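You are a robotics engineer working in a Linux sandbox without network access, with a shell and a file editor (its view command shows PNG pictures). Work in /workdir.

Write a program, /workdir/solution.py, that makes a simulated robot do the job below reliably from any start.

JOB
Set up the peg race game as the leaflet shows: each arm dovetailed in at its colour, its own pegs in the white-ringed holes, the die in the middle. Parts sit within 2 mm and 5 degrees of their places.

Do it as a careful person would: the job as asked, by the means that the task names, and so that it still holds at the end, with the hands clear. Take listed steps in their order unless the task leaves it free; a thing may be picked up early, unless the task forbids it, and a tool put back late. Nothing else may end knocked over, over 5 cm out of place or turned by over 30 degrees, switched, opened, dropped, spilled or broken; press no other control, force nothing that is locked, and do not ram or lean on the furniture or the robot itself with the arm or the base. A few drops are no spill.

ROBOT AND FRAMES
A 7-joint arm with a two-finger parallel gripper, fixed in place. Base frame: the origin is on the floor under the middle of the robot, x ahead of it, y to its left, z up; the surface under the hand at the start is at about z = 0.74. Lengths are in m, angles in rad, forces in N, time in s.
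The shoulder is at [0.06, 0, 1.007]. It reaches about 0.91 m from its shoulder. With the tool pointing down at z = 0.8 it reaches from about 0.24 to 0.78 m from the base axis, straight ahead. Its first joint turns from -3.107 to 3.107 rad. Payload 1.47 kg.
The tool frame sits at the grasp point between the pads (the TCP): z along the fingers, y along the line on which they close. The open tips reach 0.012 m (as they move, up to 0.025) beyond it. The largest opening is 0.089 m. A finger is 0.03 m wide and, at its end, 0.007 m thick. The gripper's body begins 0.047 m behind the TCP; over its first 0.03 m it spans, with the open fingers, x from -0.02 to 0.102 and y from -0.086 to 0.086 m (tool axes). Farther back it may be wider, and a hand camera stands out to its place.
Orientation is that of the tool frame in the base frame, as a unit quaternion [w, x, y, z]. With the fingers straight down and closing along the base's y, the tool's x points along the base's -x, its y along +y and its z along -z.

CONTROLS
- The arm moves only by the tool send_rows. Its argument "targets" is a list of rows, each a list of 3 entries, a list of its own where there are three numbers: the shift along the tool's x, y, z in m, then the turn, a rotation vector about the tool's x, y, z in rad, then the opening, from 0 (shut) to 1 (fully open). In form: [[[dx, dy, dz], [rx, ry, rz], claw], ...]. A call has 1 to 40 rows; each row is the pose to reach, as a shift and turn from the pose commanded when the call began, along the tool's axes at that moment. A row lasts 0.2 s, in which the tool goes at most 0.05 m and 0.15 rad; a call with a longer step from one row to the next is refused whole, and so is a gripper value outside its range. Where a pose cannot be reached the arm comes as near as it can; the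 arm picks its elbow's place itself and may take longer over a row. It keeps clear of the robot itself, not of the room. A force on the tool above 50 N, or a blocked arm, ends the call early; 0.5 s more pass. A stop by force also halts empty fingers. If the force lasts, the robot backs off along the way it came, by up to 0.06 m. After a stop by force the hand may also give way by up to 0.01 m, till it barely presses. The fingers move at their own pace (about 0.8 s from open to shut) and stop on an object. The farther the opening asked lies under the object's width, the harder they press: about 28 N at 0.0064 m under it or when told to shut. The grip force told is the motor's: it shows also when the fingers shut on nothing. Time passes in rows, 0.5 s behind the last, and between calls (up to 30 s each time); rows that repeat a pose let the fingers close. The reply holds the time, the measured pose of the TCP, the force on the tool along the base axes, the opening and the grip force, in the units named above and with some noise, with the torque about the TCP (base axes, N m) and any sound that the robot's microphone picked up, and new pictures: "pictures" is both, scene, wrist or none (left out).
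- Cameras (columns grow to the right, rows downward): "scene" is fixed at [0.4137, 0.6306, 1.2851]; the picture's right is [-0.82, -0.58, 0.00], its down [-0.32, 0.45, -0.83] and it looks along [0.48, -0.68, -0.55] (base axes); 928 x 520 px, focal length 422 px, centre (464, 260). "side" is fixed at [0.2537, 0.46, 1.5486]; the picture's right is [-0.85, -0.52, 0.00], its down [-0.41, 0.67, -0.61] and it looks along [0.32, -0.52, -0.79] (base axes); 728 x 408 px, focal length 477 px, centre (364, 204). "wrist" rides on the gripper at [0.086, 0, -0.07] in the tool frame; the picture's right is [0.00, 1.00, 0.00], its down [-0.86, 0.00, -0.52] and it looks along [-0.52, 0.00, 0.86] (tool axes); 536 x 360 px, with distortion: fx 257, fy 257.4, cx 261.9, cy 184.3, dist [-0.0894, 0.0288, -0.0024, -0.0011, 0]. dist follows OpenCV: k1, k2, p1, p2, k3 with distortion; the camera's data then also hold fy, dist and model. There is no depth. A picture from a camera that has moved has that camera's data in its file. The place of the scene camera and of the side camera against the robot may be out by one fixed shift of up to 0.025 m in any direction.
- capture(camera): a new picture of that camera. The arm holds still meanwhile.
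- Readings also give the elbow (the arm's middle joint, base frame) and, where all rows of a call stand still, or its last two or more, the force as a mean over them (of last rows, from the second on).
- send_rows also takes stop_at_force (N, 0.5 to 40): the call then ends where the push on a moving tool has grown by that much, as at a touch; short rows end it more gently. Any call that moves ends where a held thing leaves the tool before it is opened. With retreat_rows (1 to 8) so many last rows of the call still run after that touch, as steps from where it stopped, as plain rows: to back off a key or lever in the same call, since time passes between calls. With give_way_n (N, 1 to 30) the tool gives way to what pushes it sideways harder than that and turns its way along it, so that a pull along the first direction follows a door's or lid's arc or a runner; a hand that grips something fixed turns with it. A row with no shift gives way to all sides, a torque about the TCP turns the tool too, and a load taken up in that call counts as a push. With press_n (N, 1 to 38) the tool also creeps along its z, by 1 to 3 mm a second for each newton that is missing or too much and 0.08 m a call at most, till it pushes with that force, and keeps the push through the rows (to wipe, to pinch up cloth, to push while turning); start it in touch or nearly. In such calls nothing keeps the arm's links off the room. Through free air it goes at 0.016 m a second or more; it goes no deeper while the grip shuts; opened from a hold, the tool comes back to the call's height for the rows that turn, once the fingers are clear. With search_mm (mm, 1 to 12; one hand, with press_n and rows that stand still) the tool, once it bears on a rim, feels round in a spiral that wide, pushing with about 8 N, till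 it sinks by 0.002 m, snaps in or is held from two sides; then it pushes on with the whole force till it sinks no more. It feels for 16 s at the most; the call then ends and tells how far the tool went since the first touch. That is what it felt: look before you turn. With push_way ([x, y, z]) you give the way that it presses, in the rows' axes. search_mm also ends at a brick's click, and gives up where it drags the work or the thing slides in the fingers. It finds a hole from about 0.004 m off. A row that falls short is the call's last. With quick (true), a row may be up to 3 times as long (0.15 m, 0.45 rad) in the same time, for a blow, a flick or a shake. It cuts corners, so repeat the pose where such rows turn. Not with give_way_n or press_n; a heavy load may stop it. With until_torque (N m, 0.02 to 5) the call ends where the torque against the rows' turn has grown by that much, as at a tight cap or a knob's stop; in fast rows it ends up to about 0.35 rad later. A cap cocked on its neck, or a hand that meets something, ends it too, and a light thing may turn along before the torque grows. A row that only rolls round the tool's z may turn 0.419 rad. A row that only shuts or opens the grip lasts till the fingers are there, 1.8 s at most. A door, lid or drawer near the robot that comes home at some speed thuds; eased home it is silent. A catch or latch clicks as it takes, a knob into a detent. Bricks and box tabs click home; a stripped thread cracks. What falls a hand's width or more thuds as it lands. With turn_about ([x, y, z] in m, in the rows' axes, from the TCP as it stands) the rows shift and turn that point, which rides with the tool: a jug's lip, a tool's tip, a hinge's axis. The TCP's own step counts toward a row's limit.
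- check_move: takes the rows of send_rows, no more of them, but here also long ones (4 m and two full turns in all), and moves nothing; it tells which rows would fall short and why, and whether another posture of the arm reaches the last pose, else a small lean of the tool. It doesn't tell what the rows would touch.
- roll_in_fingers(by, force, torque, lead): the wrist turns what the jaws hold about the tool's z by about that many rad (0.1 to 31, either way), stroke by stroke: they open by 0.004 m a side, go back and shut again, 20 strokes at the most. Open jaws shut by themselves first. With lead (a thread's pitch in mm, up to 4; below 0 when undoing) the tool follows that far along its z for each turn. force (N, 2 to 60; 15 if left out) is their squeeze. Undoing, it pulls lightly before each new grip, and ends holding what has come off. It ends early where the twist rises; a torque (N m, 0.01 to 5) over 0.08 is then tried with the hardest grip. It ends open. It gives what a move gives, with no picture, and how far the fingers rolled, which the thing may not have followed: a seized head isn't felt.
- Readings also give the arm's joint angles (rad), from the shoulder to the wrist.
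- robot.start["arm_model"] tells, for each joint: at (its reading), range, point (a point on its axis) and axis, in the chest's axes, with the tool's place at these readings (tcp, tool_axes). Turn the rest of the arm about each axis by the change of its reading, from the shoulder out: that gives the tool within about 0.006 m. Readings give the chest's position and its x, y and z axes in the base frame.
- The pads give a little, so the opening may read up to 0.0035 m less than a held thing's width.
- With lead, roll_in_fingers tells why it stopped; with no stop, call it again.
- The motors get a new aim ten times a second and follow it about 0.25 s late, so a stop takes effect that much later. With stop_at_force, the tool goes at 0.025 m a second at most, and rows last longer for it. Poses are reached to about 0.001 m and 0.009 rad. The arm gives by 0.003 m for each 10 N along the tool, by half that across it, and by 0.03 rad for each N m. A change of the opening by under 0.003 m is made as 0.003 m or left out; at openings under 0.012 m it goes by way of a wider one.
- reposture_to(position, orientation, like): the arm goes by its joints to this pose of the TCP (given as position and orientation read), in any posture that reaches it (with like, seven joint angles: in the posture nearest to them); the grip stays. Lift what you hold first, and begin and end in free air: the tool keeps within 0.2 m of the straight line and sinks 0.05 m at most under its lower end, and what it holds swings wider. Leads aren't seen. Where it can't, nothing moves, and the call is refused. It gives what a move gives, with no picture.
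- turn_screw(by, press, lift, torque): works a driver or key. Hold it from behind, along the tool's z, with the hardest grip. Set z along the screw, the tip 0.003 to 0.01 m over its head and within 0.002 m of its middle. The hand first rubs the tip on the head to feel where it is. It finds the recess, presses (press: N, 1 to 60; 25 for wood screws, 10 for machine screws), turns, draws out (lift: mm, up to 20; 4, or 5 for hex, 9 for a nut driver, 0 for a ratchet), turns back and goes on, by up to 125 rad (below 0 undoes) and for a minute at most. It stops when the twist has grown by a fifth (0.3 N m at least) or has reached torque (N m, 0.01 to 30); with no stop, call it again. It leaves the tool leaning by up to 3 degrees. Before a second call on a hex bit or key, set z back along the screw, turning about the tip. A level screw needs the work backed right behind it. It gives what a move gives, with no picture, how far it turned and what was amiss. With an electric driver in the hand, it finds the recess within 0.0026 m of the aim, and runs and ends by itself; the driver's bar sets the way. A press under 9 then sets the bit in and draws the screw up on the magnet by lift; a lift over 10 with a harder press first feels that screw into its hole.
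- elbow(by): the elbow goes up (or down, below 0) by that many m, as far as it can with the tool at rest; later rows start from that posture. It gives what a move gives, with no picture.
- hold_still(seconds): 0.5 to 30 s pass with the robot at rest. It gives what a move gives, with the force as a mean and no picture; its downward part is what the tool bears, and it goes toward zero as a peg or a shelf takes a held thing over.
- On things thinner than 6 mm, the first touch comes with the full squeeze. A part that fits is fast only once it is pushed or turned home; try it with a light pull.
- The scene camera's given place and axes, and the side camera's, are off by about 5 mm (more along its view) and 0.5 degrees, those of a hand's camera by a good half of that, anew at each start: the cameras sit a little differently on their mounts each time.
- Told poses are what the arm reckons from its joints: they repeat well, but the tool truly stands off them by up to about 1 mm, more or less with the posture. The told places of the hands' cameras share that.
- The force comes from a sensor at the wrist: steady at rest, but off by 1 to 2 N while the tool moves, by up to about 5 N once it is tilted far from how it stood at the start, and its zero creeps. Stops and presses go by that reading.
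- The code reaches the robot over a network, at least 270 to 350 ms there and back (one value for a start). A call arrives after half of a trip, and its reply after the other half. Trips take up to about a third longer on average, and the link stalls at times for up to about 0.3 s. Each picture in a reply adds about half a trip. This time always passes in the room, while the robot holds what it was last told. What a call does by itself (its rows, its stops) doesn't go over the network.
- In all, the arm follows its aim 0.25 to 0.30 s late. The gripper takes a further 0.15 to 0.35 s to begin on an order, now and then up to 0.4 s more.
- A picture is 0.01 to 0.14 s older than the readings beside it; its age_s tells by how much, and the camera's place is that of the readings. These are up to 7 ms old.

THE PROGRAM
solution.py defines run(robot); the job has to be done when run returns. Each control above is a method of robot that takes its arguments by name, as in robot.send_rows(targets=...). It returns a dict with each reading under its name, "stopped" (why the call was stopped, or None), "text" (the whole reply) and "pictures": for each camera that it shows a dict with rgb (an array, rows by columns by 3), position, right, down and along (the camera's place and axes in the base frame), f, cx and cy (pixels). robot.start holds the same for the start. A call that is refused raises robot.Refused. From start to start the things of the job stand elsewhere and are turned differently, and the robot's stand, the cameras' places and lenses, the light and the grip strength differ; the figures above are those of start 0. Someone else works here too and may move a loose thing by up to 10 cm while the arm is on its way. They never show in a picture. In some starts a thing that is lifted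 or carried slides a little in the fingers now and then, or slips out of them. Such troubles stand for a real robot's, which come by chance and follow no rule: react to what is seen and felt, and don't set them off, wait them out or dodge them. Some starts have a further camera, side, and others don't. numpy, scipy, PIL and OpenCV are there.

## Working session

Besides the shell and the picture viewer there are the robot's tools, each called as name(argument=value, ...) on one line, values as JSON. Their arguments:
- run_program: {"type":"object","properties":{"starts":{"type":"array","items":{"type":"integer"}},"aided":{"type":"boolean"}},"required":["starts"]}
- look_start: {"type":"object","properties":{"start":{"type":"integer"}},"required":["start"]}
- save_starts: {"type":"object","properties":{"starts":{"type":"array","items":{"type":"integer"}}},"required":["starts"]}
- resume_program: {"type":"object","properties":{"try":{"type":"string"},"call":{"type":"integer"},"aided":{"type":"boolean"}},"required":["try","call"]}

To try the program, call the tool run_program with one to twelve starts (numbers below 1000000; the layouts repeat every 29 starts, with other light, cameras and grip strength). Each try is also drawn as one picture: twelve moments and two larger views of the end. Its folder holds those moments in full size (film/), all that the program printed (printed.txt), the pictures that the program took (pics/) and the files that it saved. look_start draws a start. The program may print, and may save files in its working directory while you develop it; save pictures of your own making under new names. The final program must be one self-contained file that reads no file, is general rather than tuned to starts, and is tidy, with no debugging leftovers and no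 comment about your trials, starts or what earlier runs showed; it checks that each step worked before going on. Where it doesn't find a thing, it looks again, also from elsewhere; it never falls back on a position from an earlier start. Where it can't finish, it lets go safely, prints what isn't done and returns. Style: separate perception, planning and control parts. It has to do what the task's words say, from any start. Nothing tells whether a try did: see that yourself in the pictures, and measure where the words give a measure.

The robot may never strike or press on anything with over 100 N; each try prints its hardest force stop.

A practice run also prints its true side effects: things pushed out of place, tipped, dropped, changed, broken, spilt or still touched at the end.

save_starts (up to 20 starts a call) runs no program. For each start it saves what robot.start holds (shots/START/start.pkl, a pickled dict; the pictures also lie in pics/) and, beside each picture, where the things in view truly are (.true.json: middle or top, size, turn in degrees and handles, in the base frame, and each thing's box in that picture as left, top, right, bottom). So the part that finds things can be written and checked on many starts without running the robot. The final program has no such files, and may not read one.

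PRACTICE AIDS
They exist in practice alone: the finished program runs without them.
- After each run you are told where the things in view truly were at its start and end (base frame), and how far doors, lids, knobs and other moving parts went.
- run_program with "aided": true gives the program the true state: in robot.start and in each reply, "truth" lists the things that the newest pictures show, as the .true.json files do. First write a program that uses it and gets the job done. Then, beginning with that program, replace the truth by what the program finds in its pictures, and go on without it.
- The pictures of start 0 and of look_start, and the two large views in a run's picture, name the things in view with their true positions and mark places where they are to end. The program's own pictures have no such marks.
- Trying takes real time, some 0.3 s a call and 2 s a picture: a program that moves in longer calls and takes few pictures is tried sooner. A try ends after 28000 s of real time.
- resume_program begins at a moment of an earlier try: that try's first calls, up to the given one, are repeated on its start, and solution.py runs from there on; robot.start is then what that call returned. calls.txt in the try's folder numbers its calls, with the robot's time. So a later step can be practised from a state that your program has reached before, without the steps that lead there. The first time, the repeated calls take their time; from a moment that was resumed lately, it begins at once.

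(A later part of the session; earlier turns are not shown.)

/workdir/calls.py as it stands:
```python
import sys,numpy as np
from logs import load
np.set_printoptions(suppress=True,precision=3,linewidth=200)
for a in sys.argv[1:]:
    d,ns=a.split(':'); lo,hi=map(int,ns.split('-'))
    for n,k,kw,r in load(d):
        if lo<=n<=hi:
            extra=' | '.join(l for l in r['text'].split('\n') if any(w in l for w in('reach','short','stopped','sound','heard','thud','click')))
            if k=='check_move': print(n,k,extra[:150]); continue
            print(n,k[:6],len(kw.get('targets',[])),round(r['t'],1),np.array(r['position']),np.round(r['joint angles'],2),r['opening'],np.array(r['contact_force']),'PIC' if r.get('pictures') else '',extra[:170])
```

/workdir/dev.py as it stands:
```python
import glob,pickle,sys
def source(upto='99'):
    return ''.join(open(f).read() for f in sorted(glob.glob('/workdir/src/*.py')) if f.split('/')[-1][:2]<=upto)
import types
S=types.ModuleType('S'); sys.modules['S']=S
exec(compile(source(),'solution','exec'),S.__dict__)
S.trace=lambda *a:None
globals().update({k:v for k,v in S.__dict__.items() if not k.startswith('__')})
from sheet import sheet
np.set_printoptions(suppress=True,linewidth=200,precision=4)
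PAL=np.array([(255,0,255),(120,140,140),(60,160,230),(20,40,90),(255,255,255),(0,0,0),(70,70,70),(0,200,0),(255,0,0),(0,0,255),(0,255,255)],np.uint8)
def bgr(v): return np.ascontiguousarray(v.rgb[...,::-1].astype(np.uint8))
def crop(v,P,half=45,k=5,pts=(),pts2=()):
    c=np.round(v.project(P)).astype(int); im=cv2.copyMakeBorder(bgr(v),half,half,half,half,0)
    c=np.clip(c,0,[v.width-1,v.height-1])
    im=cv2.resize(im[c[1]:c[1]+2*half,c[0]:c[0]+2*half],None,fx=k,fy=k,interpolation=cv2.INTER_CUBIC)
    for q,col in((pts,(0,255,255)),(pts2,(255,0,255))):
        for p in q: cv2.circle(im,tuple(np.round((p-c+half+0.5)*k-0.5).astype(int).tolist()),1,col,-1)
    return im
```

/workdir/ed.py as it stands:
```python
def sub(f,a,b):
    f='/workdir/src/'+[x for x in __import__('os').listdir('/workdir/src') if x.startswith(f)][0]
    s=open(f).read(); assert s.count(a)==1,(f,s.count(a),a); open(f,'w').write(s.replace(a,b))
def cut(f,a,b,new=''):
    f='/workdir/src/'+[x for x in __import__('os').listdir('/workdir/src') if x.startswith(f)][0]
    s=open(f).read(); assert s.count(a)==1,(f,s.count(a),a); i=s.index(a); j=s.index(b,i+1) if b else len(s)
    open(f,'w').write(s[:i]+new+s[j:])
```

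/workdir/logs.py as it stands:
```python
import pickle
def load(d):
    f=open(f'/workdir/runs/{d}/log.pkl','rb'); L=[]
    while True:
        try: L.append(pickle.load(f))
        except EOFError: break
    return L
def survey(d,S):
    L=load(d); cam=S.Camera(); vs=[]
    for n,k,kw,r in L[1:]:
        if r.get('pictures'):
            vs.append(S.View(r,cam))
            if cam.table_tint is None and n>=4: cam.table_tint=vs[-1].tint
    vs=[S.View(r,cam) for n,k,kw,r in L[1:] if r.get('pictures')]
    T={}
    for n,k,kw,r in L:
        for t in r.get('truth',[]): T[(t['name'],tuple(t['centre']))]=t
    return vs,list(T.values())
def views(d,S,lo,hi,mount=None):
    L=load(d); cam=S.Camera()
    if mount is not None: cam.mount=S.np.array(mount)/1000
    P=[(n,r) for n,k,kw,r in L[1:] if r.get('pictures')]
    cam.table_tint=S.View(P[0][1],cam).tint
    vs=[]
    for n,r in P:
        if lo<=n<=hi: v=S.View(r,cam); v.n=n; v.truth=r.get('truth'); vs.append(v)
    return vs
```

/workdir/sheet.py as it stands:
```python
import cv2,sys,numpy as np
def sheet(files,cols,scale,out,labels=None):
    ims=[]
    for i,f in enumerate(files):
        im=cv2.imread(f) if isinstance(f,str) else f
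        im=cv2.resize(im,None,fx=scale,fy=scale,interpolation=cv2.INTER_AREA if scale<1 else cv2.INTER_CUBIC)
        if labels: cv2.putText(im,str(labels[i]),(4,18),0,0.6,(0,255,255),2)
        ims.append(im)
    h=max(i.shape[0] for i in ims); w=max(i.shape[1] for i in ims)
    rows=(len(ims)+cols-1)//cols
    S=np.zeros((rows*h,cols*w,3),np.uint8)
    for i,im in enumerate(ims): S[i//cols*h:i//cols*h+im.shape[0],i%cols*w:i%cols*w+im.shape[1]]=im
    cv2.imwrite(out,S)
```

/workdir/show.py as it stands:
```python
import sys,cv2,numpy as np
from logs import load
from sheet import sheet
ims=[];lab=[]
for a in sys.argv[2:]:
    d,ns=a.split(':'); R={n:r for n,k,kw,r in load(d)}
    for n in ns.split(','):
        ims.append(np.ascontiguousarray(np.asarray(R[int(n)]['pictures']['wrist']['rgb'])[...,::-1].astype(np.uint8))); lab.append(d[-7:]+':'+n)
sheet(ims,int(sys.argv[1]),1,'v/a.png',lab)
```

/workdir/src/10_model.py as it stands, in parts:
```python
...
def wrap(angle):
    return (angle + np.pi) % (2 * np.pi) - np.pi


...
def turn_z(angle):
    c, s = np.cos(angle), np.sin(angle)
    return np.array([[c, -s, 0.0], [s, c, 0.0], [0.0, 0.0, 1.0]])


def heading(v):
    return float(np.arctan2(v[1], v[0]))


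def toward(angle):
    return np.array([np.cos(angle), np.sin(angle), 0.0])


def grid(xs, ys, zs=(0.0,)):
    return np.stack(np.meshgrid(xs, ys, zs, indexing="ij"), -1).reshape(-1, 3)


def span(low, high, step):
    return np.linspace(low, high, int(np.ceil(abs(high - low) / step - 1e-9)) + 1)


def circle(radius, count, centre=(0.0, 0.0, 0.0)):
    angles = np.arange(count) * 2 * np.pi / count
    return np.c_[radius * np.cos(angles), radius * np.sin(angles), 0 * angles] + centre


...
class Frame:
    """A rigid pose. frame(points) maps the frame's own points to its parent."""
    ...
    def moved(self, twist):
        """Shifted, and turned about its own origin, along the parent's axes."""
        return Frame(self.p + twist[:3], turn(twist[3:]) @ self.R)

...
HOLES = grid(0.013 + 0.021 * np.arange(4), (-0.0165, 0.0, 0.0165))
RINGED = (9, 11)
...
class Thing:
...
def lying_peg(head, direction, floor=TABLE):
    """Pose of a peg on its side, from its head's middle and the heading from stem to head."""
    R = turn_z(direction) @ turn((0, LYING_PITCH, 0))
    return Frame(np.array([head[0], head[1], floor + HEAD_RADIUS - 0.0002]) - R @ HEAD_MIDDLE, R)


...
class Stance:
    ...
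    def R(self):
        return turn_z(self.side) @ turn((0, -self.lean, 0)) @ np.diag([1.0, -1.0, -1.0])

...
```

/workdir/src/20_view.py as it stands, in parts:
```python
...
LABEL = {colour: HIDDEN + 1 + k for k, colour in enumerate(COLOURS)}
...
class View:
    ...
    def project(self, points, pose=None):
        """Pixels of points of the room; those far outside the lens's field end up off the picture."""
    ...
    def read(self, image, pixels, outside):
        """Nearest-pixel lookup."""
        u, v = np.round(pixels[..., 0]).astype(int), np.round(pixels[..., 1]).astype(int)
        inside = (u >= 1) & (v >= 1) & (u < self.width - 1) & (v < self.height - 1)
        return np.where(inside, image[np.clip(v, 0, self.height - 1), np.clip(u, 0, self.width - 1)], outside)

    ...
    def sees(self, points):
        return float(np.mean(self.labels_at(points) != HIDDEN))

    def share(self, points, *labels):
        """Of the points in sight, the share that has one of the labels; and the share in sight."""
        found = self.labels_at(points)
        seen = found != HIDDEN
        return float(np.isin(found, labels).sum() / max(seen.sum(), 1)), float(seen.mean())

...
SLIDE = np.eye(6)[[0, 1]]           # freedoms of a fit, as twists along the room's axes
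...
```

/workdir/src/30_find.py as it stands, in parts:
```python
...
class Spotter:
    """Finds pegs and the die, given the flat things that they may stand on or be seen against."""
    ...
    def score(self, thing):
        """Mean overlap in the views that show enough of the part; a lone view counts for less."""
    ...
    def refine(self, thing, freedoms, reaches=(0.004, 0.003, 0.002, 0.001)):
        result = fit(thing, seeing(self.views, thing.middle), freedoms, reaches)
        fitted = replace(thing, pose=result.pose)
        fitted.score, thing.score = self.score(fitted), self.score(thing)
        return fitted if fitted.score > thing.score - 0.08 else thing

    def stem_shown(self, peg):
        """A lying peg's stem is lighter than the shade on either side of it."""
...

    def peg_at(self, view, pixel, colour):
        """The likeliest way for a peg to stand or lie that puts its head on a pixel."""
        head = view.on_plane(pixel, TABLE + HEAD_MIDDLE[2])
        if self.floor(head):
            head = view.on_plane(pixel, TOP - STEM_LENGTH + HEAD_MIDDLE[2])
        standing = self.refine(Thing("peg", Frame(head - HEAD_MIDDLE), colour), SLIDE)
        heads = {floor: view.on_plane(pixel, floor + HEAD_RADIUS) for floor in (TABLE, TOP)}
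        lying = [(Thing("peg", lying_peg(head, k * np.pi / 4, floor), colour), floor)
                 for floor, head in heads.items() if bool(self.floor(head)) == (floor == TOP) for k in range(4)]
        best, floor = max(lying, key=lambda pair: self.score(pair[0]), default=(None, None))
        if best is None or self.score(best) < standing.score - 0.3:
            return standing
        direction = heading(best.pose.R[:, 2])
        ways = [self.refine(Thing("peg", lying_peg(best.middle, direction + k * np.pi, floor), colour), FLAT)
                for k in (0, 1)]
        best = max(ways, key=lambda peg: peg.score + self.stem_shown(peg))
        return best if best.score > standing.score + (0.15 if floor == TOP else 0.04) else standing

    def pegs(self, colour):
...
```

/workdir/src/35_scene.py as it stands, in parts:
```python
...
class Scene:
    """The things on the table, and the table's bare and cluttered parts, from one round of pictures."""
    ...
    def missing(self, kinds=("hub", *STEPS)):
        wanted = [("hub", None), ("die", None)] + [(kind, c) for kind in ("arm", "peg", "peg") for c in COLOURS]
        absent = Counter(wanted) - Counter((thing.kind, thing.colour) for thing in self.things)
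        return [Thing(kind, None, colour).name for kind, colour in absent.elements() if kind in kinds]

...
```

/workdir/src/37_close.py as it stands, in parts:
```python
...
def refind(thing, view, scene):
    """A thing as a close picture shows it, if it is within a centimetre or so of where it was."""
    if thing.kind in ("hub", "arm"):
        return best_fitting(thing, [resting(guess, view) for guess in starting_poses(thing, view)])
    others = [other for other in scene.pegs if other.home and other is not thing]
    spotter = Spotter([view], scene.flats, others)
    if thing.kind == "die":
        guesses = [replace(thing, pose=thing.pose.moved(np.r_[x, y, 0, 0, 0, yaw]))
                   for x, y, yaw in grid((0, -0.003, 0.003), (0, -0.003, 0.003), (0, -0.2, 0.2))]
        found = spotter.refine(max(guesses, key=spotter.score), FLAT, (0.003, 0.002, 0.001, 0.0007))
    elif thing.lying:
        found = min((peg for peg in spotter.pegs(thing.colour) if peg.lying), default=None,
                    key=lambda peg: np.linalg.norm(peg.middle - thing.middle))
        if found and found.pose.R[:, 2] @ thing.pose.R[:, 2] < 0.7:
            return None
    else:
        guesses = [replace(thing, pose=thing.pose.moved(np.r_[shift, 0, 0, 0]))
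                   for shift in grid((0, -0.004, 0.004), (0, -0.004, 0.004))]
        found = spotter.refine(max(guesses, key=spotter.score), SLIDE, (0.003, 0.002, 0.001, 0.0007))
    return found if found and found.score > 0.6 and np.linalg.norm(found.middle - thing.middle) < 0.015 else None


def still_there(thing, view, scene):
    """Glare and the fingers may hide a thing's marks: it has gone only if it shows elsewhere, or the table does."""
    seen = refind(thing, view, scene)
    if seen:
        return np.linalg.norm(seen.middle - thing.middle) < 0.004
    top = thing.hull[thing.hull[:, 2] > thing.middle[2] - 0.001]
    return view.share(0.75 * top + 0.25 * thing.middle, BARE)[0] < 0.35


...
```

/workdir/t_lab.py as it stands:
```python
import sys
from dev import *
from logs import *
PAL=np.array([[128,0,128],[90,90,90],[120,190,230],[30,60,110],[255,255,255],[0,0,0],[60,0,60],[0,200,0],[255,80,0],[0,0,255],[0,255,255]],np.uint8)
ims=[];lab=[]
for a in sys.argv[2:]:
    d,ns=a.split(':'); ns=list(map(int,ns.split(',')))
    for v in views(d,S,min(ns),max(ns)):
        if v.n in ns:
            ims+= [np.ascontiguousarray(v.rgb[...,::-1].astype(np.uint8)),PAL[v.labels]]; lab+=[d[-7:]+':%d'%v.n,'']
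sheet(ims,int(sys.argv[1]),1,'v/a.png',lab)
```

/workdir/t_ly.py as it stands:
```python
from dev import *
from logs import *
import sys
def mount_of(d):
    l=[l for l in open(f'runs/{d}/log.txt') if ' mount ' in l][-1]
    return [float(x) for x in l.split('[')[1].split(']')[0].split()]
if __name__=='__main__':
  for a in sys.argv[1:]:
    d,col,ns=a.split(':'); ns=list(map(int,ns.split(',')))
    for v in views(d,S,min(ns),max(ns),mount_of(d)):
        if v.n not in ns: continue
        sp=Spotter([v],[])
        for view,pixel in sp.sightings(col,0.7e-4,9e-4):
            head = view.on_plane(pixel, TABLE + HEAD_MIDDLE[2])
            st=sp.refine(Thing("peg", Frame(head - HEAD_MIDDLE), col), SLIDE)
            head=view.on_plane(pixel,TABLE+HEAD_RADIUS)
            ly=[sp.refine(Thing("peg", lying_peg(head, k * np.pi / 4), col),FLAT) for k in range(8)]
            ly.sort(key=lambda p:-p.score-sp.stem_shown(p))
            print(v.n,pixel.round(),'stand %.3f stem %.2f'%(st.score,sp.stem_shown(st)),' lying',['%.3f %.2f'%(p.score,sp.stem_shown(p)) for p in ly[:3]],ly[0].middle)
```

```bash
cd /workdir && python3 - <<'E'
from ed import *
sub('37','''        found = min((peg for peg in spotter.pegs(thing.colour) if peg.lying), default=None,
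                    key=lambda peg: np.linalg.norm(peg.middle - thing.middle))
        if found and found.pose.R[:, 2] @ thing.pose.R[:, 2] < 0.7:
            return None
    else:
        guesses = [replace(thing, pose=thing.pose.moved(np.r_[shift, 0, 0, 0]))
                   for shift in grid((0, -0.004, 0.004), (0, -0.004, 0.004))]
        found = spotter.refine(max(guesses, key=spotter.score), SLIDE, (0.003, 0.002, 0.001, 0.0007))
    return found if found and found.score > 0.6 and''','''XX''') if 0 else None
cut('37','''    elif thing.lying:
        found = min((peg''','''def still_there''','''    else:
        guesses = [replace(thing, pose=thing.pose.moved(np.r_[shift, 0, 0, 0]))
                   for shift in grid((0, -0.004, 0.004), (0, -0.004, 0.004))]
        found = spotter.refine(max(guesses, key=spotter.score), SLIDE, (0.003, 0.002, 0.001, 0.0007))
    if thing.lying:
        found = spotter.by_stem(found, (*span(-0.48, 0.48, 0.12), np.pi))
        if found.pose.R[:, 2] @ thing.pose.R[:, 2] < 0:
            return None
    return found if found.score > 0.6 and np.linalg.norm(found.middle - thing.middle) < 0.015 else None


''')
sub('30','''    def peg_at(self, view, pixel, colour):''','''    def by_stem(self, peg, turns):
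        """A lying peg turned about its head by the angle that suits its head and stem best."""
        ways = [self.refine(replace(peg, pose=Frame(peg.middle, turn_z(angle)) @ Frame(-peg.middle) @ peg.pose), SLIDE)
                for angle in turns]
        return max(ways, key=lambda way: way.score + 0.3 * self.stem_shown(way))

    def peg_at(self, view, pixel, colour):''')
E
cat > t_ly2.py <<'E'
from t_ly import *
import re,glob
class Sc: pegs=[]; flats=[]
for d in sys.argv[1:]:
    log=open(f'runs/{d}/log.txt').read().split('\n')
    ns=[(int(l.split()[0]),l.split()[2]) for l in log if re.match(r'\d+ locate \w+ peg',l)]
    L={n:r for n,k,kw,r in load(d)}
    vs={v.n:v for v in views(d,S,ns[0][0],ns[-1][0],mount_of(d))}
    for n,col in ns:
        v=vs.get(n)
        if v is None: continue
        T=[t for t in v.truth if t['name']=='game peg']
        T=[t for t in T if t['centre'][2]<0.752]
        if not T: continue
        t=min(T,key=lambda t:np.linalg.norm(v.project(np.array(t['centre']))-(262,92)))
        if np.linalg.norm(v.project(np.array(t['centre']))-(262,92))>40: continue
        c=np.array(t['centre']); sp=Spotter([v],[])
        best=max((Thing('peg',lying_peg(c+0.007*toward(a),a),col) for a in np.arange(0,6.28,0.05)),key=lambda p:sp.score(p)+0.3*sp.stem_shown(p))
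        a=heading(best.pose.R[:,2]); out=[]
        for da,sh in ((0,(0,0,0)),(0.3,(0.004,0.002,0)),(-0.3,(-0.003,0.005,0)),(np.pi,(0,0,0))):
            f=refind(Thing('peg',lying_peg(best.middle+sh,a+da),col),v,Sc)
            out.append(None if f is None else '%.2f d%.1f a%.2f'%(f.score,1000*np.linalg.norm((f.pose((0,0,0.019))-c)[:2]),wrap(heading(f.pose.R[:,2])-a)))
        print(d[4:],n,col,out)
E
python3 t_ly2.py 019_start70 019_start77 019_start66 019_start84 019_start85 019_start88; head -60 runs/019_start77/log.txt | cut -c1-450
```

```text
start70 361 red ['0.92 d0.6 a0.00', '0.91 d0.5 a-0.06', '0.91 d0.5 a-0.06', None]
start70 375 red ['0.90 d0.4 a0.00', '0.88 d0.5 a0.06', '0.88 d0.5 a0.06', None]
start70 379 red ['0.78 d0.8 a0.00', '0.74 d1.1 a0.06', '0.74 d1.1 a0.06', None]
start70 393 red ['0.75 d1.0 a0.00', '0.77 d0.6 a-0.06', '0.77 d0.6 a-0.06', None]
start70 405 red ['0.83 d0.6 a0.00', '0.79 d1.0 a0.06', '0.79 d1.0 a0.06', None]
start70 414 red ['0.79 d0.6 a0.00', '0.76 d0.9 a0.06', '0.76 d0.9 a0.06', None]
start70 427 red ['0.74 d0.6 a0.00', '0.76 d0.4 a-0.06', '0.76 d0.4 a-0.06', None]
start70 439 red ['0.84 d0.6 a0.00', '0.82 d0.7 a0.06', '0.82 d0.7 a0.06', None]
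start70 448 red ['0.77 d0.8 a0.00', '0.75 d1.1 a0.06', '0.75 d1.1 a0.06', None]
start70 461 red ['0.77 d0.5 a0.00', '0.75 d0.8 a0.06', '0.75 d0.8 a0.06', None]
start70 473 red ['0.84 d0.7 a0.00', '0.82 d0.9 a0.06', '0.82 d0.9 a0.06', None]
start70 482 red ['0.82 d0.5 a0.00', '0.79 d0.8 a0.06', '0.79 d0.8 a0.06', None]
start70 493 red ['0.83 d0.9 a0.00', '0.85 d0.9 a-0.06', '0.85 d0.9 a-0.06', None]
start70 502 red ['0.82 d0.7 a0.00', '0.85 d0.9 a-0.06', '0.85 d0.9 a-0.06', None]
start70 517 red ['0.75 d0.1 a0.00', '0.73 d0.7 a-0.06', '0.73 d0.7 a-0.06', None]
start70 528 red ['0.89 d0.1 a0.00', '0.86 d0.5 a-0.06', '0.86 d0.5 a-0.06', None]
start70 543 red ['0.77 d0.6 a0.00', '0.75 d1.0 a0.06', '0.75 d1.0 a0.06', None]
start70 554 red ['0.82 d0.5 a0.00', '0.85 d0.8 a-0.06', '0.85 d0.8 a-0.06', None]
start70 566 red ['0.78 d0.5 a0.00', '0.75 d0.7 a0.06', '0.75 d0.7 a0.06', None]
start77 455 yellow ['0.78 d1.4 a0.00', '0.80 d3.3 a-0.06', '0.80 d3.3 a-0.06', None]
start77 464 yellow ['0.78 d0.8 a0.00', '0.78 d2.9 a-0.06', '0.78 d2.6 a-0.06', None]
start77 473 yellow ['0.77 d1.2 a0.00', '0.78 d3.3 a-0.06', '0.78 d1.2 a-0.06', None]
start77 482 yellow ['0.78 d0.9 a0.00', '0.83 d3.0 a-0.06', '0.83 d3.1 a-0.06', None]
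start77 491 yellow ['0.76 d0.8 a0.00', '0.75 d1.2 a-0.06', '0.75 d0.9 a-0.06', None]
start77 500 yellow ['0.78 d1.0 a0.00', '0.78 d2.5 a-0.06', '0.76 d0.9 a-0.06', None]
start77 509 yellow ['0.80 d0.9 a0.00', '0.80 d2.6 a0.06', '0.80 d2.6 a0.06', None]
start77 526 yellow ['0.77 d1.4 a0.00', '0.77 d1.1 a0.06', '0.77 d1.1 a0.06', None]
start77 536 yellow ['0.80 d0.5 a0.12', '0.80 d1.7 a0.06', '0.79 d1.1 a0.06', None]
start77 546 yellow ['0.79 d1.2 a0.00', '0.80 d0.9 a0.06', '0.80 d0.9 a0.06', None]
start77 557 yellow ['0.80 d0.6 a0.12', '0.80 d1.0 a0.06', '0.81 d1.0 a0.06', None]
start77 566 yellow ['0.79 d0.9 a0.00', '0.80 d0.5 a0.06', '0.80 d0.5 a0.06', None]
start77 575 yellow ['0.78 d1.0 a0.00', '0.79 d0.7 a0.06', '0.79 d0.7 a0.06', None]
start77 586 yellow ['0.77 d1.0 a0.00', '0.79 d1.6 a-0.06', '0.78 d1.5 a-0.06', None]
start77 596 yellow ['0.76 d1.0 a0.00', '0.76 d1.6 a-0.06', '0.77 d1.7 a-0.06', None]
start77 606 yellow ['0.78 d0.9 a0.00', '0.78 d1.2 a0.06', '0.78 d0.4 a0.06', None]
start66 294 green ['0.91 d0.8 a0.00', '0.88 d1.1 a-0.06', '0.88 d1.1 a-0.06', None]
start66 337 green ['0.91 d0.8 a0.00', '0.92 d1.1 a0.06', '0.92 d1.1 a0.06', None]
start66 351 green ['0.93 d1.3 a0.12', '0.94 d0.8 a0.06', '0.94 d0.8 a0.06', None]
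start66 355 green ['0.94 d1.1 a0.00', '0.94 d0.8 a-0.06', '0.94 d0.8 a-0.06', None]
start84 279 red ['0.88 d1.1 a0.00', '0.87 d0.9 a0.06', '0.87 d0.9 a0.06', None]
start84 293 red ['0.78 d1.5 a-0.12', '0.80 d1.4 a-0.06', '0.80 d1.4 a-0.06', None]
start84 298 red ['0.84 d0.5 a0.00', '0.81 d0.8 a-0.06', '0.81 d0.8 a-0.06', None]
start85 274 blue ['0.96 d1.1 a0.00', '0.95 d0.7 a0.06', '0.95 d0.7 a0.06', None]
start88 273 green ['0.83 d2.4 a0.00', '0.84 d0.5 a0.06', '0.85 d0.8 a0.06', None]
start88 283 green ['0.90 d1.1 a-0.12', '0.94 d0.9 a-0.06', '0.94 d0.9 a-0.06', None]
start88 322 green ['0.94 d0.5 a0.00', '0.94 d0.7 a-0.06', '0.94 d0.7 a-0.06', None]
start88 398 blue ['0.93 d2.2 a0.00', '0.92 d1.6 a-0.06', '0.92 d1.6 a-0.06', None]
start88 412 blue ['0.87 d1.8 a0.00', '0.90 d1.3 a0.06', '0.90 d1.3 a0.06', None]
start88 415 blue ['0.84 d1.1 a0.00', '0.81 d1.3 a-0.06', '0.81 d1.3 a-0.06', None]
8 elbow [-0.47 -0.56  0.28  2.49  0.19  1.02 -0.18] [0.3 0.5 0.3] 19.8
10 elbow [-0.03 -0.56  0.33  2.48  0.22  1.03 -0.13] [ 0.2 -0.1  0.1] 24.0
22 mount [ 2.68  1.43  2.46 -3.93  1.93  0.32] 14 True
22 scene hub 0.645,-0.416; green arm 0.507,-0.441; blue arm 0.597,-0.164; red arm 0.428,-0.214; yellow arm 0.237,-0.543; block 0.784,-0.272; block 0.422,-0.691; green peg 0.331,-0.596; green peg 0.699,-0.149; blue peg 0.789,-0.335; blue peg 0.460,-0.514; red peg 0.507,-0.539; red peg 0.749,-0.122; yellow peg 0.652,-0.283; yellow peg_ 0.474,-0.739; die 0.258,-0.628 MISSING []
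23 move hub take 0.3 0.0 put -0.6 0.0 0.0465 0 24
25 locate hub [-2.7  -1.09  0.  ] 1.0
29 grip hub 0.0341 [-0.03 -0.01  0.01]
32 elbow [-0.87  0.92  0.41  1.26 -0.37  1.04 -0.12] [ 0.  -0.3  0.4] 83.0
33 STOP stopped in row 8: the held thing left the tool; the commanded pose is now the measured one
33 SETBACK the hub slipped out of the fingers
43 elbow [-0.01 -0.55  0.21  2.49  0.12  1.02 -0.07] [ 0.1 -0.1 -0.2] 108.0
49 scene hub 0.542,-0.411; green arm 0.503,-0.441; blue arm 0.596,-0.164; red arm 0.428,-0.214; yellow arm 0.236,-0.543; block 0.784,-0.274; block 0.420,-0.693; green peg 0.331,-0.596; green peg 0.699,-0.148; blue peg 0.789,-0.335; blue peg 0.460,-0.514; red peg 0.507,-0.538; red peg 0.749,-0.122; yellow peg 0.652,-0.283; yellow peg_ 0.473,-0.738; die 0.257,-0.628 MISSING []
50 move hub take -1.4 0.0 put -0.5 0.0 0.0465 0 28
52 locate hub [-0.77  5.26 12.37] 1.0
55 SETBACK the arm was held up
66 elbow [ 0.06 -0.55  0.21  2.48  0.13  1.01 -0.06] [ 0.1  0.  -0.2] 166.9
73 scene hub 0.546,-0.405; green arm 0.503,-0.441; blue arm 0.596,-0.164; red arm 0.428,-0.214; yellow arm 0.237,-0.543; block 0.782,-0.274; block 0.420,-0.692; green peg 0.331,-0.596; green peg 0.699,-0.148; blue peg 0.789,-0.335; blue peg 0.461,-0.515; red peg 0.506,-0.538; red peg 0.749,-0.121; yellow peg 0.652,-0.283; yellow peg_ 0.473,-0.738; die 0.257,-0.628 MISSING []
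74 move hub take 1.7 0.0 put -0.5 0.0 0.0465 3 28
77 locate hub [-4.87 -1.78 12.65] 1.0
79 GONE hub
80 move hub take -1.3 0.0 put 1.0 -0.09 0.0465 6 40
83 locate hub [-0.12  1.24 -0.42] 1.0
85 elbow [-0.34  0.66 -0.35  1.53  0.26  0.99  1.26] [0.  0.4 0.2] 216.4
86 GONE hub
87 move hub take -1.3 0.0 put -0.5 -0.26 0.0465 9 32
89 locate hub [-0.14 -0.51  0.82] 1.0
91 GONE hub
91 no move hub 0
91 no move blue arm 0
91 no move green arm 0
91 no move green arm 0
91 no move green arm 0
92 move blue peg take 0.0 0.0 put -0.2 0.0 0.0276 0 40
94 locate blue peg [-1.68 -0.41  0.  ] 0.8927
98 grip blue peg 0.0148 [-0.26 -0.22 -0.36]
104 down blue peg [-0.1  -0.51 -0.4 ] [-0.6, 0.3, 0.2] True
108 locate blue peg [-0.43 -0.55  0.  ] 0.8551
108 no move hub 0
108 no move blue arm 0
108 no move green arm 0
108 no move green arm 0
108 no move green arm 0
109 move red peg take 0.0 0.15 put -0.3 0.15 0.0276 0 40
111 locate red peg [-1.53 -0.64  0.  ] 0.9033
115 grip red peg 0.0144 [ 0.11 -0.23 -0.13]
121 down red peg [-0.37  0.16 -0.5 ] [-0.3, 0.2, 0.3] True
125 locate red peg [-0.81  0.33  0.  ] 0.8939
125 no move hub 0
125 no move blue arm 0
125 no move green arm 0
125 no move green arm 0
125 no move green arm 0
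126 move blue arm take -0.8 0.0 put 0.0 0.0 0.065 0 40
128 locate blue arm [-1.03 -0.5   0.  ] 0.9375
132 grip blue arm 0.052 [-0.24  0.38  0.11]
135 STOP stopped in row 11: the held thing left the tool; the commanded pose is now the measured one
135 SETBACK the blue arm slipped out of the fingers
143 elbow [-0.97 -0.4  -0.48  2.34 -0.2   0.98  0.01] [0.4 0.1 0. ] 327.2
152 scene hub 0.545,-0.405; green arm 0.503,-0.441; blue arm 0.564,-0.080; red arm 0.429,-0.214; yellow arm 0.237,-0.543; block 0.782,-0.274; block 0.419,-0.691; green peg 0.331,-0.596; green peg 0.699,-0.148; blue peg 0.789,-0.335; blue peg 0.073,-0.520; red peg 0.290,-0.407; red peg 0.749,-0.122; yellow peg 0.652,-0.283; yellow peg_ 0.473,-0.738; die 0.258,-0.628 MISSING []
153 move hub take 0.3 0.0 put -0.5 0.0 0.0465 12 28
```

```bash
cd /workdir && python3 calls.py 019_start77:50-57 019_start77:153-160 019_start77:175-183; python3 - <<'E'
from logs import *
for n,k,kw,r in load('019_start77'):
    if r.get('pictures') and n in list(range(50,92))+list(range(153,183)) :
        t=[t for t in r['truth'] if t['name']=='game hub']
        if n in (52,54,77,79,83,86,89,91,155,156,157,158,177,178,179): print(n,t)
E
python3 show.py 3 019_start77:52,54,77,79,83,86
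```

```text
50 check_move every row is in reach
51 check_move every row is in reach
52 send_r 18 135.1 [ 0.565 -0.357  0.825] [-0.39  0.67 -0.29  1.54  0.22  0.96  1.23] 0.0468 [-0.4 -0.2 -0.1] PIC 
53 check_move every row is in reach
54 send_r 6 138.0 [ 0.536 -0.35   0.804] [-0.19  0.63 -0.43  1.75  0.01  0.79  1.46] 0.0468 [-0.4 -0.1 -0.2] PIC 
55 send_r 1 140.6 [ 0.537 -0.351  0.78 ] [-0.2   0.68 -0.42  1.75  0.02  0.74  1.46] 0.0468 [-0.2 -0.1  0.4]  stopped in row 1: the force on the tool changed by as much as was asked; the commanded pose now lies on the row's line, as far along as the tool got
56 send_r 5 142.8 [ 0.485 -0.318  0.901] [-0.06  0.28 -0.53  1.95 -0.13  0.92  1.52] 0.012 [-0.3 -0.1  0.1]  
57 repost 0 145.8 [ 0.351 -0.23   1.   ] [-0.68 -0.5   0.01  2.46  0.03  1.   -0.11] 0.012 [ 0.1 -0.2  0.7]  
153 check_move every row is in reach
154 check_move every row is in reach
155 send_r 15 362.8 [ 0.441 -0.431  0.847] [-0.65  0.44 -0.23  1.85  0.18  0.78 -0.42] 0.0468 [-0.4  0.  -0.2]  
156 send_r 5 364.7 [ 0.492 -0.382  0.825] [-0.56  0.52 -0.18  1.76  0.12  0.86 -0.4 ] 0.0468 [-0.4  0.  -0.1] PIC 
157 check_move every row is in reach
158 send_r 7 367.7 [ 0.567 -0.451  0.803] [-0.62  0.92 -0.17  1.15  0.15  1.08 -0.34] 0.0468 [-0.3  0.4 -0.2] PIC 
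159 send_r 1 369.7 [ 0.566 -0.451  0.793] [-0.62  0.93 -0.17  1.16  0.15  1.06 -0.34] 0.0468 [-0.4  0.3 -0.7]  stopped in row 1: the force on the tool changed by as much as was asked; the commanded pose now lies on the row's line, as far along as the tool got
160 send_r 6 372.0 [ 0.454 -0.36   0.902] [-0.54  0.28 -0.22  1.89  0.07  0.98 -0.33] 0.012 [-0.2  0.1  0.2]  
175 check_move every row is in reach
176 check_move every row is in reach
177 send_r 19 418.7 [ 0.563 -0.354  0.825] [-0.14  0.74 -0.62  1.54  0.48  1.02  1.1 ] 0.0408 [-0.2 -0.1 -0.2] PIC 
178 check_move every row is in reach
179 send_r 6 421.6 [ 0.532 -0.348  0.804] [ 0.08  0.73 -0.76  1.76  0.32  0.81  1.27] 0.0408 [-0.5 -0.1 -0.4] PIC 
180 send_r 1 424.2 [ 0.532 -0.349  0.769] [ 0.05  0.79 -0.71  1.76  0.36  0.75  1.26] 0.0408 [-0.4  0.4 -0.3]  
181 send_r 1 425.7 [ 0.533 -0.349  0.769] [ 0.05  0.79 -0.71  1.76  0.36  0.75  1.26] 0.0341 [-0.7  0.5  0. ]  
182 send_r 2 427.0 [ 0.533 -0.348  0.789] [ 0.06  0.76 -0.74  1.76  0.34  0.78  1.26] 0.0341 [-0.5  0.1 -1.5]  
183 check_move every row is in reach
52 [{'name': 'game hub', 'centre': [0.54, -0.407, 0.761], 'size': [0.09, 0.09, 0.018], 'yaw': -115.0, 'tilt': 15, 'foot_top_z': [0.74, 0.783]}]
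54 [{'name': 'game hub', 'centre': [0.54, -0.407, 0.761], 'size': [0.09, 0.09, 0.018], 'yaw': -115.0, 'tilt': 15, 'foot_top_z': [0.74, 0.783]}]
77 [{'name': 'game hub', 'centre': [0.54, -0.408, 0.761], 'size': [0.09, 0.09, 0.018], 'yaw': -115.0, 'tilt': 15, 'foot_top_z': [0.74, 0.783]}]
79 [{'name': 'game hub', 'centre': [0.54, -0.408, 0.761], 'size': [0.09, 0.09, 0.018], 'yaw': -115.0, 'tilt': 15, 'foot_top_z': [0.74, 0.783]}]
83 [{'name': 'game hub', 'centre': [0.54, -0.408, 0.761], 'size': [0.09, 0.09, 0.018], 'yaw': -115.0, 'tilt': 15, 'foot_top_z': [0.74, 0.783]}]
86 [{'name': 'game hub', 'centre': [0.54, -0.408, 0.761], 'size': [0.09, 0.09, 0.018], 'yaw': -115.0, 'tilt': 15, 'foot_top_z': [0.74, 0.783]}]
89 [{'name': 'game hub', 'centre': [0.54, -0.408, 0.761], 'size': [0.09, 0.09, 0.018], 'yaw': -115.0, 'tilt': 15, 'foot_top_z': [0.74, 0.783]}]
91 [{'name': 'game hub', 'centre': [0.54, -0.408, 0.761], 'size': [0.09, 0.09, 0.018], 'yaw': -115.0, 'tilt': 15, 'foot_top_z': [0.74, 0.783]}]
156 [{'name': 'game hub', 'centre': [0.54, -0.408, 0.761], 'size': [0.09, 0.09, 0.018], 'yaw': -115.0, 'tilt': 15, 'foot_top_z': [0.74, 0.783]}]
158 [{'name': 'game hub', 'centre': [0.54, -0.408, 0.761], 'size': [0.09, 0.09, 0.018], 'yaw': -115.0, 'tilt': 15, 'foot_top_z': [0.74, 0.783]}]
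177 [{'name': 'game hub', 'centre': [0.537, -0.405, 0.761], 'size': [0.09, 0.09, 0.018], 'yaw': -116.0, 'tilt': 15, 'foot_top_z': [0.74, 0.783]}]
179 [{'name': 'game hub', 'centre': [0.537, -0.405, 0.761], 'size': [0.09, 0.09, 0.018], 'yaw': -116.0, 'tilt': 15, 'foot_top_z': [0.74, 0.783]}]
```

View /workdir/v/a.png

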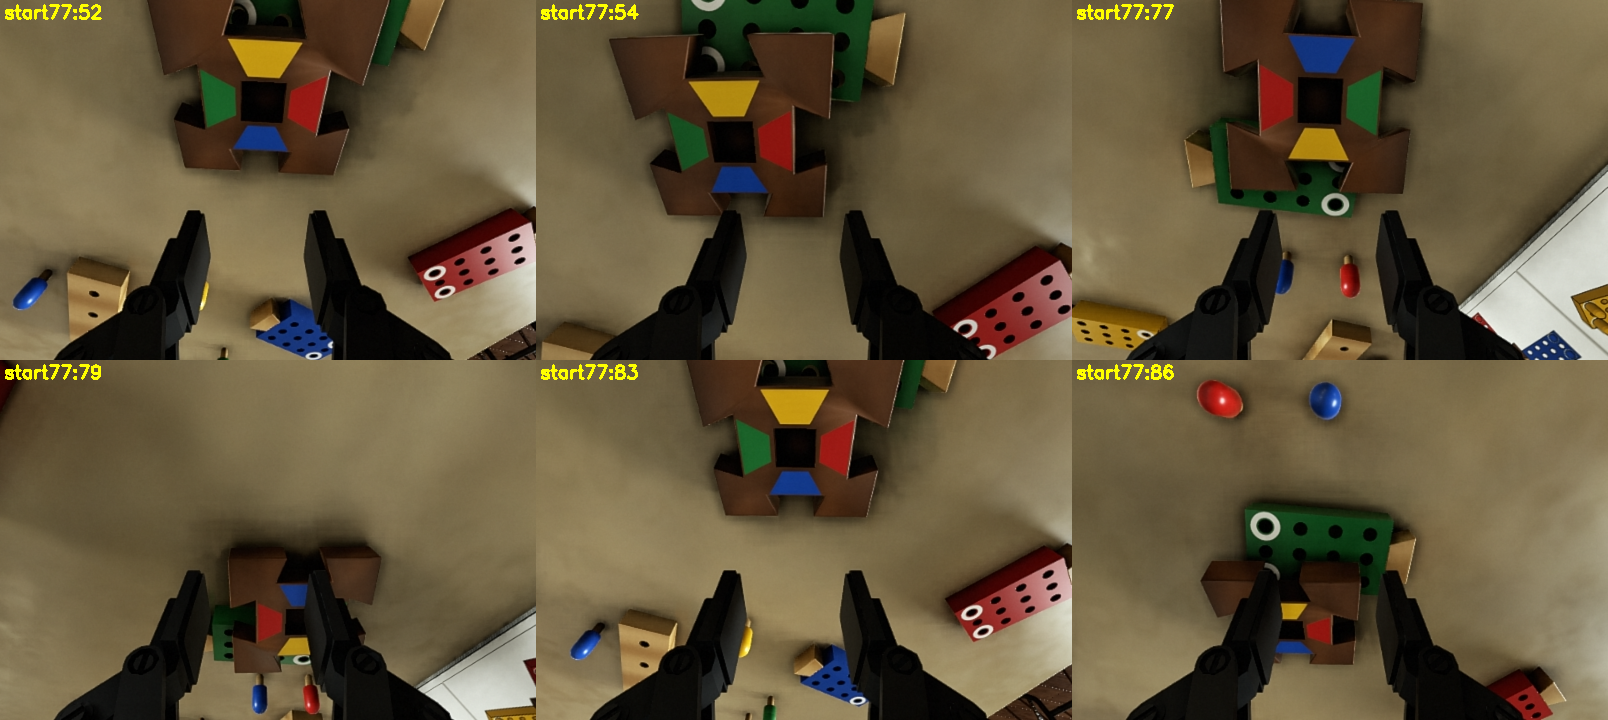

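```bash
cd /workdir && grep -E " held " runs/019_start77/log.txt; sed -n '/^698 move die/,$p' runs/019_start77/log.txt | cut -c1-200; sed -n '/^653 move die/,$p' runs/019_start70/log.txt | cut -c1-200; grep -h -A12 "grip die" runs/01[569]_start*/log.txt | grep -E "seat|press" | cut -c1-100
```

```text
33 STOP stopped in row 8: the held thing left the tool; the commanded pose is now the measured one
55 SETBACK the arm was held up
135 STOP stopped in row 11: the held thing left the tool; the commanded pose is now the measured one
159 SETBACK the arm was held up
202 held red arm [-0.43  0.29  0.2 ] 0.173 156 0.907
222 held blue arm [ 0.    0.66 -0.66] 0.4232 153 0.9
244 held yellow arm [-0.37  0.3   0.  ] 0.3985 154 0.8953
264 held green arm [-0.08  0.49 -0.41] 0.2438 155 0.8611
266 held green arm [-0.24  0.27  0.11] 0.2645 157 0.882
698 move die take 0.0 0.0 put -0.6 0.0 0.032 0 40
700 elbow [-1.03  0.33 -0.76  2.06  0.61  0.93 -1.96] [0.2 0.  0.2] 1455.8
701 locate die [-2.97  2.6   0.  ] 0.7866
705 grip die 0.0192 [-0.49  0.48  0.4 ]
708 elbow [-1.12  0.84 -0.22  1.33  0.19  0.99 -0.24] [-1.  -0.7 -0.3] 1470.2
709 locate hub [-0.34  0.36  0.  ] 1.0
713 entry [ 0.39 -0.26  9.9 ]
714 lead-in [ 0.09 -0.26  7.7 ] True
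714 seat [ 0.09 -0.26  7.7 ] [0.7, 0.2, 0.6] True
717 locate hub [ 0.31 -0.01  0.  ] 1.0
720 seat [ 0.07 -0.17 10.4 ] [0.8, 0.0, 0.8] True
726 down die [ 0.4  -0.24  2.6 ] [0.9, 0.2, 0.9] True
730 locate die [ 0.01 -3.36  0.  ] 0.8139
731 move die take -0.3 0.0 put -0.6 0.0 0.032 0 40
733 locate die [0.13 0.32 0.  ] 0.7821
737 grip die 0.0189 [0.06 0.54 0.2 ]
740 locate hub [0.01 0.19 0.  ] 1.0
744 entry [ 0.05 -0.06 10.1 ]
745 lead-in [-0.16  0.14  3.3 ] False
746 seat [ 0.49 -0.5  -0.2 ] [0.8, 0.1, 0.6] True
750 examine die True [0. 0. 0.] 0.8281
756 elbow [-0.52 -0.59 -0.39  2.8  -0.3   0.67  0.08] [-0.7 -1.   0. ] 1551.8
757 examine green arm True [ 0.16 -0.69  0.  ] 1.0
757 examine blue arm True [ 0.34 -0.45  0.  ] 1.0
757 examine red arm True [ 0.22 -0.23  0.  ] 0.9833
757 examine yellow arm True [ 0.2  -0.73  0.  ] 0.9946
757 examine green peg True [ 0.3  -0.69 -0.  ] 1.0
757 examine blue peg True [ 0.34 -0.42 -0.  ] 1.0
757 examine blue peg True [ 0.33 -0.42 -0.  ] 1.0
757 examine red peg True [-0.1  -0.22 -0.  ] 1.0
757 examine red peg True [-0.07 -0.35 -0.  ] 1.0
757 examine yellow peg True [ 0.25 -0.84 -0.  ] 1.0
757 examine die True [0. 0. 0.] 0.875
653 move die take -0.1 0.55 put -1.4 0.55 0.032 0 8
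655 locate die [-0.34  0.16  0.  ] 0.93
659 grip die 0.0188 [-0.27 -0.08  0.12]
663 elbow [ 0.77  0.51 -0.61  2.   -0.44  0.46  1.42] [ 0.   0.3 -0.1] 1347.0
665 locate hub [-0.29  0.33  0.  ] 1.0
671 entry [-0.22 -0.06  9.6 ]
672 lead-in [-0.12  0.44  4.3 ] True
673 seat [-0.12  0.24  4.1 ] [0.0, 0.4, 0.0] True
676 locate hub [0.26 0.24 0.  ] 1.0
683 entry [ 0.01 -0.11 10.1 ]
684 lead-in [-0.19  0.89  4.  ] True
685 seat [-0.19  0.79  4.  ] [-0.3, 0.2, 0.6] True
689 elbow [ 0.84 -0.25 -0.93  2.73 -1.14  0.35  1.33] [-0.1  0.   0.3] 1391.9
691 elbow [ 0.01 -0.22 -1.    2.7   0.87  0.32 -1.72] [ 0.2  0.3 -0.2] 1398.1
695 down die [0.41 0.   3.9 ] [-0.3, 0.0, 0.6] True
699 elbow [-0.21  0.26 -0.9   2.39  1.25  0.72 -2.11] [ 0.   0.  -0.1] 1410.5
700 locate die [0.19 0.15 0.  ] 0.9477
701 move die take -0.7 0.0 put 0.1 0.0 0.032 0 40
703 locate die [ 0.13 -0.24  0.  ] 0.8576
707 grip die 0.0188 [ 0.09 -0.41  0.1 ]
711 locate hub [-0.28 -0.05 -0.  ] 1.0
715 entry [ 0.18  0.33 10.6 ]
716 lead-in [0.08 0.53 2.7 ] False
717 seat [-0.02  0.53  2.3 ] [-0.6, 0.0, 0.5] True
721 examine die True [0. 0. 0.] 0.875
724 press die 0.5964 [-0.6, -0.4, 1.1] True
731 examine green arm True [0.23 0.24 0.  ] 0.994
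731 examine blue arm True [0.23 0.28 0.  ] 0.9831
731 examine red arm True [0.45 0.18 0.  ] 1.0
731 examine yellow arm True [-0.04  0.12  0.  ] 1.0
731 examine green peg True [-0.02  0.04 -0.  ] 1.0
731 examine green peg True [ 0.08 -0.04 -0.  ] 1.0
731 examine blue peg True [ 0.39  0.07 -0.  ] 1.0
731 examine blue peg True [ 0.46  0.16 -0.  ] 1.0
731 examine red peg True [ 0.33 -0.04 -0.  ] 1.0
731 examine yellow peg True [ 0.06 -0.01 -0.  ] 1.0
731 examine yellow peg True [ 0.11  0.04 -0.  ] 1.0
731 examine die True [0. 0. 0.] 1.0
362 seat [0.44 0.62 2.7 ] [0.0, -0.2, 1.0] True
369 press die 0.9964 [-0.8, -0.3, 2.1] True
351 seat [ 0.4  -0.28  0.9 ] [-0.9, -0.1, 1.1] True
305 seat [-0.02 -0.12  0.7 ] [-0.5, -0.2, 0.1] True
317 seat [0.23 0.29 0.5 ] [-0.6, 0.6, 1.0] True
347 seat [-0.38 -0.38  0.8 ] [0.1, -0.9, 0.5] True
317 seat [0.4  0.12 1.  ] [-0.1, 0.1, 0.9] True
331 seat [-0.17  0.91  0.9 ] [0.1, 0.2, 1.1] True
315 seat [0.27 0.28 0.8 ] [0.2, -0.3, 1.0] True
311 seat [ 0.52 -0.31  0.6 ] [-0.9, 0.1, 0.9] True
381 seat [0.27 0.08 0.9 ] [-0.3, 0.3, 0.1] True
354 seat [ 0.35 -0.16  0.6 ] [-0.7, 0.0, 0.6] True
340 seat [-0.07  0.83  0.3 ] [0.2, -0.3, 0.4] True
314 seat [ 0.39 -0.04 -0.2 ] [-0.8, -0.5, 0.1] True
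327 seat [ 0.35  0.49 -0.1 ] [-0.2, 0.6, 0.5] True
396 seat [ 0.6  -0.21 -0.1 ] [-0.5, -0.1, 0.4] True
394 seat [0.18 0.16 2.8 ] [-0.1, -1.3, 0.7] True
401 press die 0.1964 [-0.2, -1.5, 1.4] True
1371 seat [ 0.14 -0.37  7.6 ] [1.6, 0.2, 0.4] True
1379 seat [-0.34 -0.09  7.8 ] [1.4, 0.0, 0.5] True
1404 seat [ 0.63 -0.23  7.9 ] [1.5, 0.1, 0.4] True
1410 seat [ 0.12 -0.04 10.1 ] [1.4, 0.2, 0.5] True
1437 seat [-0.08  0.25  8.2 ] [1.3, 0.2, 0.6] True
1445 seat [-0.24 -0.1   9.5 ] [1.5, 0.1, 0.7] True
1470 seat [-0.07  0.6   8.  ] [1.3, 0.3, 0.5] True
1478 seat [-0.22  0.44  7.8 ] [1.3, 0.2, 0.7] True
1505 seat [ 0.16 -0.12  8.1 ] [1.5, 0.0, 0.3] True
1514 seat [0.5 0.2 8. ] [1.4, 0.1, 0.7] True
1540 seat [ 0.08 -0.32  8.  ] [1.4, 0.0, 0.4] True
1548 seat [0.09 0.04 8.  ] [1.5, 0.2, 0.7] True
1573 seat [-0.37  0.01  7.7 ] [1.3, 0.3, 0.3] True
1581 seat [-0.33 -0.2   7.8 ] [1.5, 0.2, 0.6] True
1606 seat [ 0.26 -0.22 10.5 ] [1.7, 0.0, 1.1] True
333 seat [ 0.1  -0.07 -0.1 ] [-0.7, 0.1, 0.6] True
337 seat [0.27 0.4  0.1 ] [-0.1, -0.3, 0.6] True
370 seat [0.59 0.46 2.8 ] [-0.4, 0.3, 0.7] True
377 press die 0.4964 [-0.4, 0.3, 0.2] True
324 seat [ 0.1  -0.63 -0.1 ] [-0.2, -0.3, 0.1] True
343 seat [ 0.04 -0.15 -0.  ] [-0.9, -0.2, 0.3] True
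310 seat [ 0.79 -0.43 -0.1 ] [-0.1, 0.4, 0.2] True
350 seat [ 0.01 -0.24  0.  ] [-0.1, 0.3, 0.1] True
408 seat [ 0.57 -0.29 -0.1 ] [-0.2, 0.3, 0.7] True
673 seat [-0.12  0.24  4.1 ] [0.0, 0.4, 0.0] True
685 seat [-0.19  0.79  4.  ] [-0.3, 0.2, 0.6] True
717 seat [-0.02  0.53  2.3 ] [-0.6, 0.0, 0.5] True
724 press die 0.5964 [-0.6, -0.4, 1.1] True
347 seat [ 0.17 -0.74  0.  ] [-0.7, -0.2, -0.1] True
714 seat [ 0.09 -0.26  7.7 ] [0.7, 0.2, 0.6] True
720 seat [ 0.07 -0.17 10.4 ] [0.8, 0.0, 0.8] True
746 seat [ 0.49 -0.5  -0.2 ] [0.8, 0.1, 0.6] True
351 seat [0.14 0.1  0.  ] [0.5, 0.4, 1.1] True
329 seat [ 0.8  -0.33 -0.1 ] [0.2, -0.6, 0.2] True
343 seat [-0.21 -0.9   0.3 ] [0.3, -0.1, 0.7] True
516 seat [-0.1   0.04  0.1 ] [0.0, -0.4, 0.2] True
470 seat [ 0.06 -0.05 -0.1 ] [-0.6, 0.0, 0.1] True
309 seat [ 0.09 -0.48  0.1 ] [-0.5, -0.2, 0.1] True
```

```bash
cd /workdir && cat > t_hole.py <<'E'
from t_ly import *
for a in sys.argv[1:]:
    d,r=a.split(':'); lo,hi=map(int,r.split('-'))
    vs=views(d,S,lo,hi,mount_of(d)); vs[0].camera.calibrated=True
    sc=Scene(vs); print(sc.missing())
    for arm in sc.arms.values():
        for index in RINGED:
            hole = arm.pose(circle(0.0015, 6, HOLES[index]))
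            near = [view for view in vs if np.linalg.norm(view.pose.p - hole[0]) < 0.5 and view.sees(hole) == 1]
            print(arm.name,index,[(v.n,round(v.share(hole,LABEL[arm.colour])[0],1),round(v.share(arm.pose(circle(0.0066, 16, HOLES[index])),LABEL[arm.colour])[0],1)) for v in near])
E
python3 t_hole.py 019_start77:650-691; python3 t_lab.py 4 019_start77:652,654,656,660
```

```text
[]
green arm 9 [(650, 1.0, 0.8), (652, 1.0, 0.7), (654, 1.0, 0.8), (657, 0.7, 0.7), (658, 0.0, 0.3), (661, 1.0, 0.9), (662, 0.8, 0.8), (663, 1.0, 0.9), (674, 0.0, 0.3), (677, 0.7, 0.8), (678, 1.0, 0.8), (680, 0.8, 0.8), (682, 1.0, 0.8)]
green arm 11 [(650, 0.7, 0.8), (652, 1.0, 0.6), (654, 1.0, 0.7), (657, 0.0, 0.6), (658, 0.0, 0.6), (661, 0.5, 0.8), (662, 0.0, 0.6), (674, 0.0, 0.6), (677, 0.0, 0.6), (678, 0.5, 0.6), (680, 0.3, 0.6)]
blue arm 9 [(650, 1.0, 0.9), (652, 1.0, 0.7), (654, 1.0, 0.7), (657, 1.0, 0.8), (658, 1.0, 0.8), (659, 1.0, 0.8), (661, 1.0, 1.0), (674, 1.0, 0.8), (675, 1.0, 0.8), (677, 1.0, 0.9), (678, 0.8, 0.7)]
blue arm 11 [(652, 1.0, 0.6), (657, 1.0, 0.7), (658, 1.0, 0.7), (659, 1.0, 0.8), (661, 0.8, 0.6), (674, 1.0, 0.7), (675, 1.0, 0.7), (677, 1.0, 0.5), (678, 0.3, 0.6)]
red arm 9 [(654, 1.0, 0.8), (657, 0.7, 0.9), (658, 1.0, 0.8), (661, 1.0, 0.4), (669, 1.0, 0.8), (674, 1.0, 0.8), (677, 0.7, 0.8), (678, 1.0, 0.5), (689, 1.0, 0.9)]
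red arm 11 [(654, 1.0, 0.9), (657, 0.7, 0.9), (658, 1.0, 0.5), (661, 1.0, 0.6), (668, 1.0, 0.7), (669, 1.0, 0.7), (670, 1.0, 0.5), (674, 1.0, 0.8), (677, 0.8, 0.9), (678, 1.0, 0.4), (688, 1.0, 0.7), (689, 1.0, 0.6), (690, 1.0, 0.5)]
yellow arm 9 [(650, 0.0, 0.0), (657, 0.0, 0.0), (661, 0.0, 0.0), (662, 0.0, 0.0), (668, 0.0, 0.0), (670, 0.0, 0.0), (677, 0.0, 0.0), (678, 0.0, 0.0), (680, 0.0, 0.0), (688, 0.0, 0.0), (690, 0.0, 0.0)]
yellow arm 11 [(650, 1.0, 0.7), (652, 1.0, 0.8), (657, 1.0, 0.6), (661, 1.0, 0.8), (662, 1.0, 0.7), (668, 1.0, 0.6), (677, 1.0, 0.5), (678, 1.0, 0.7), (680, 1.0, 0.7), (688, 1.0, 0.8)]
```

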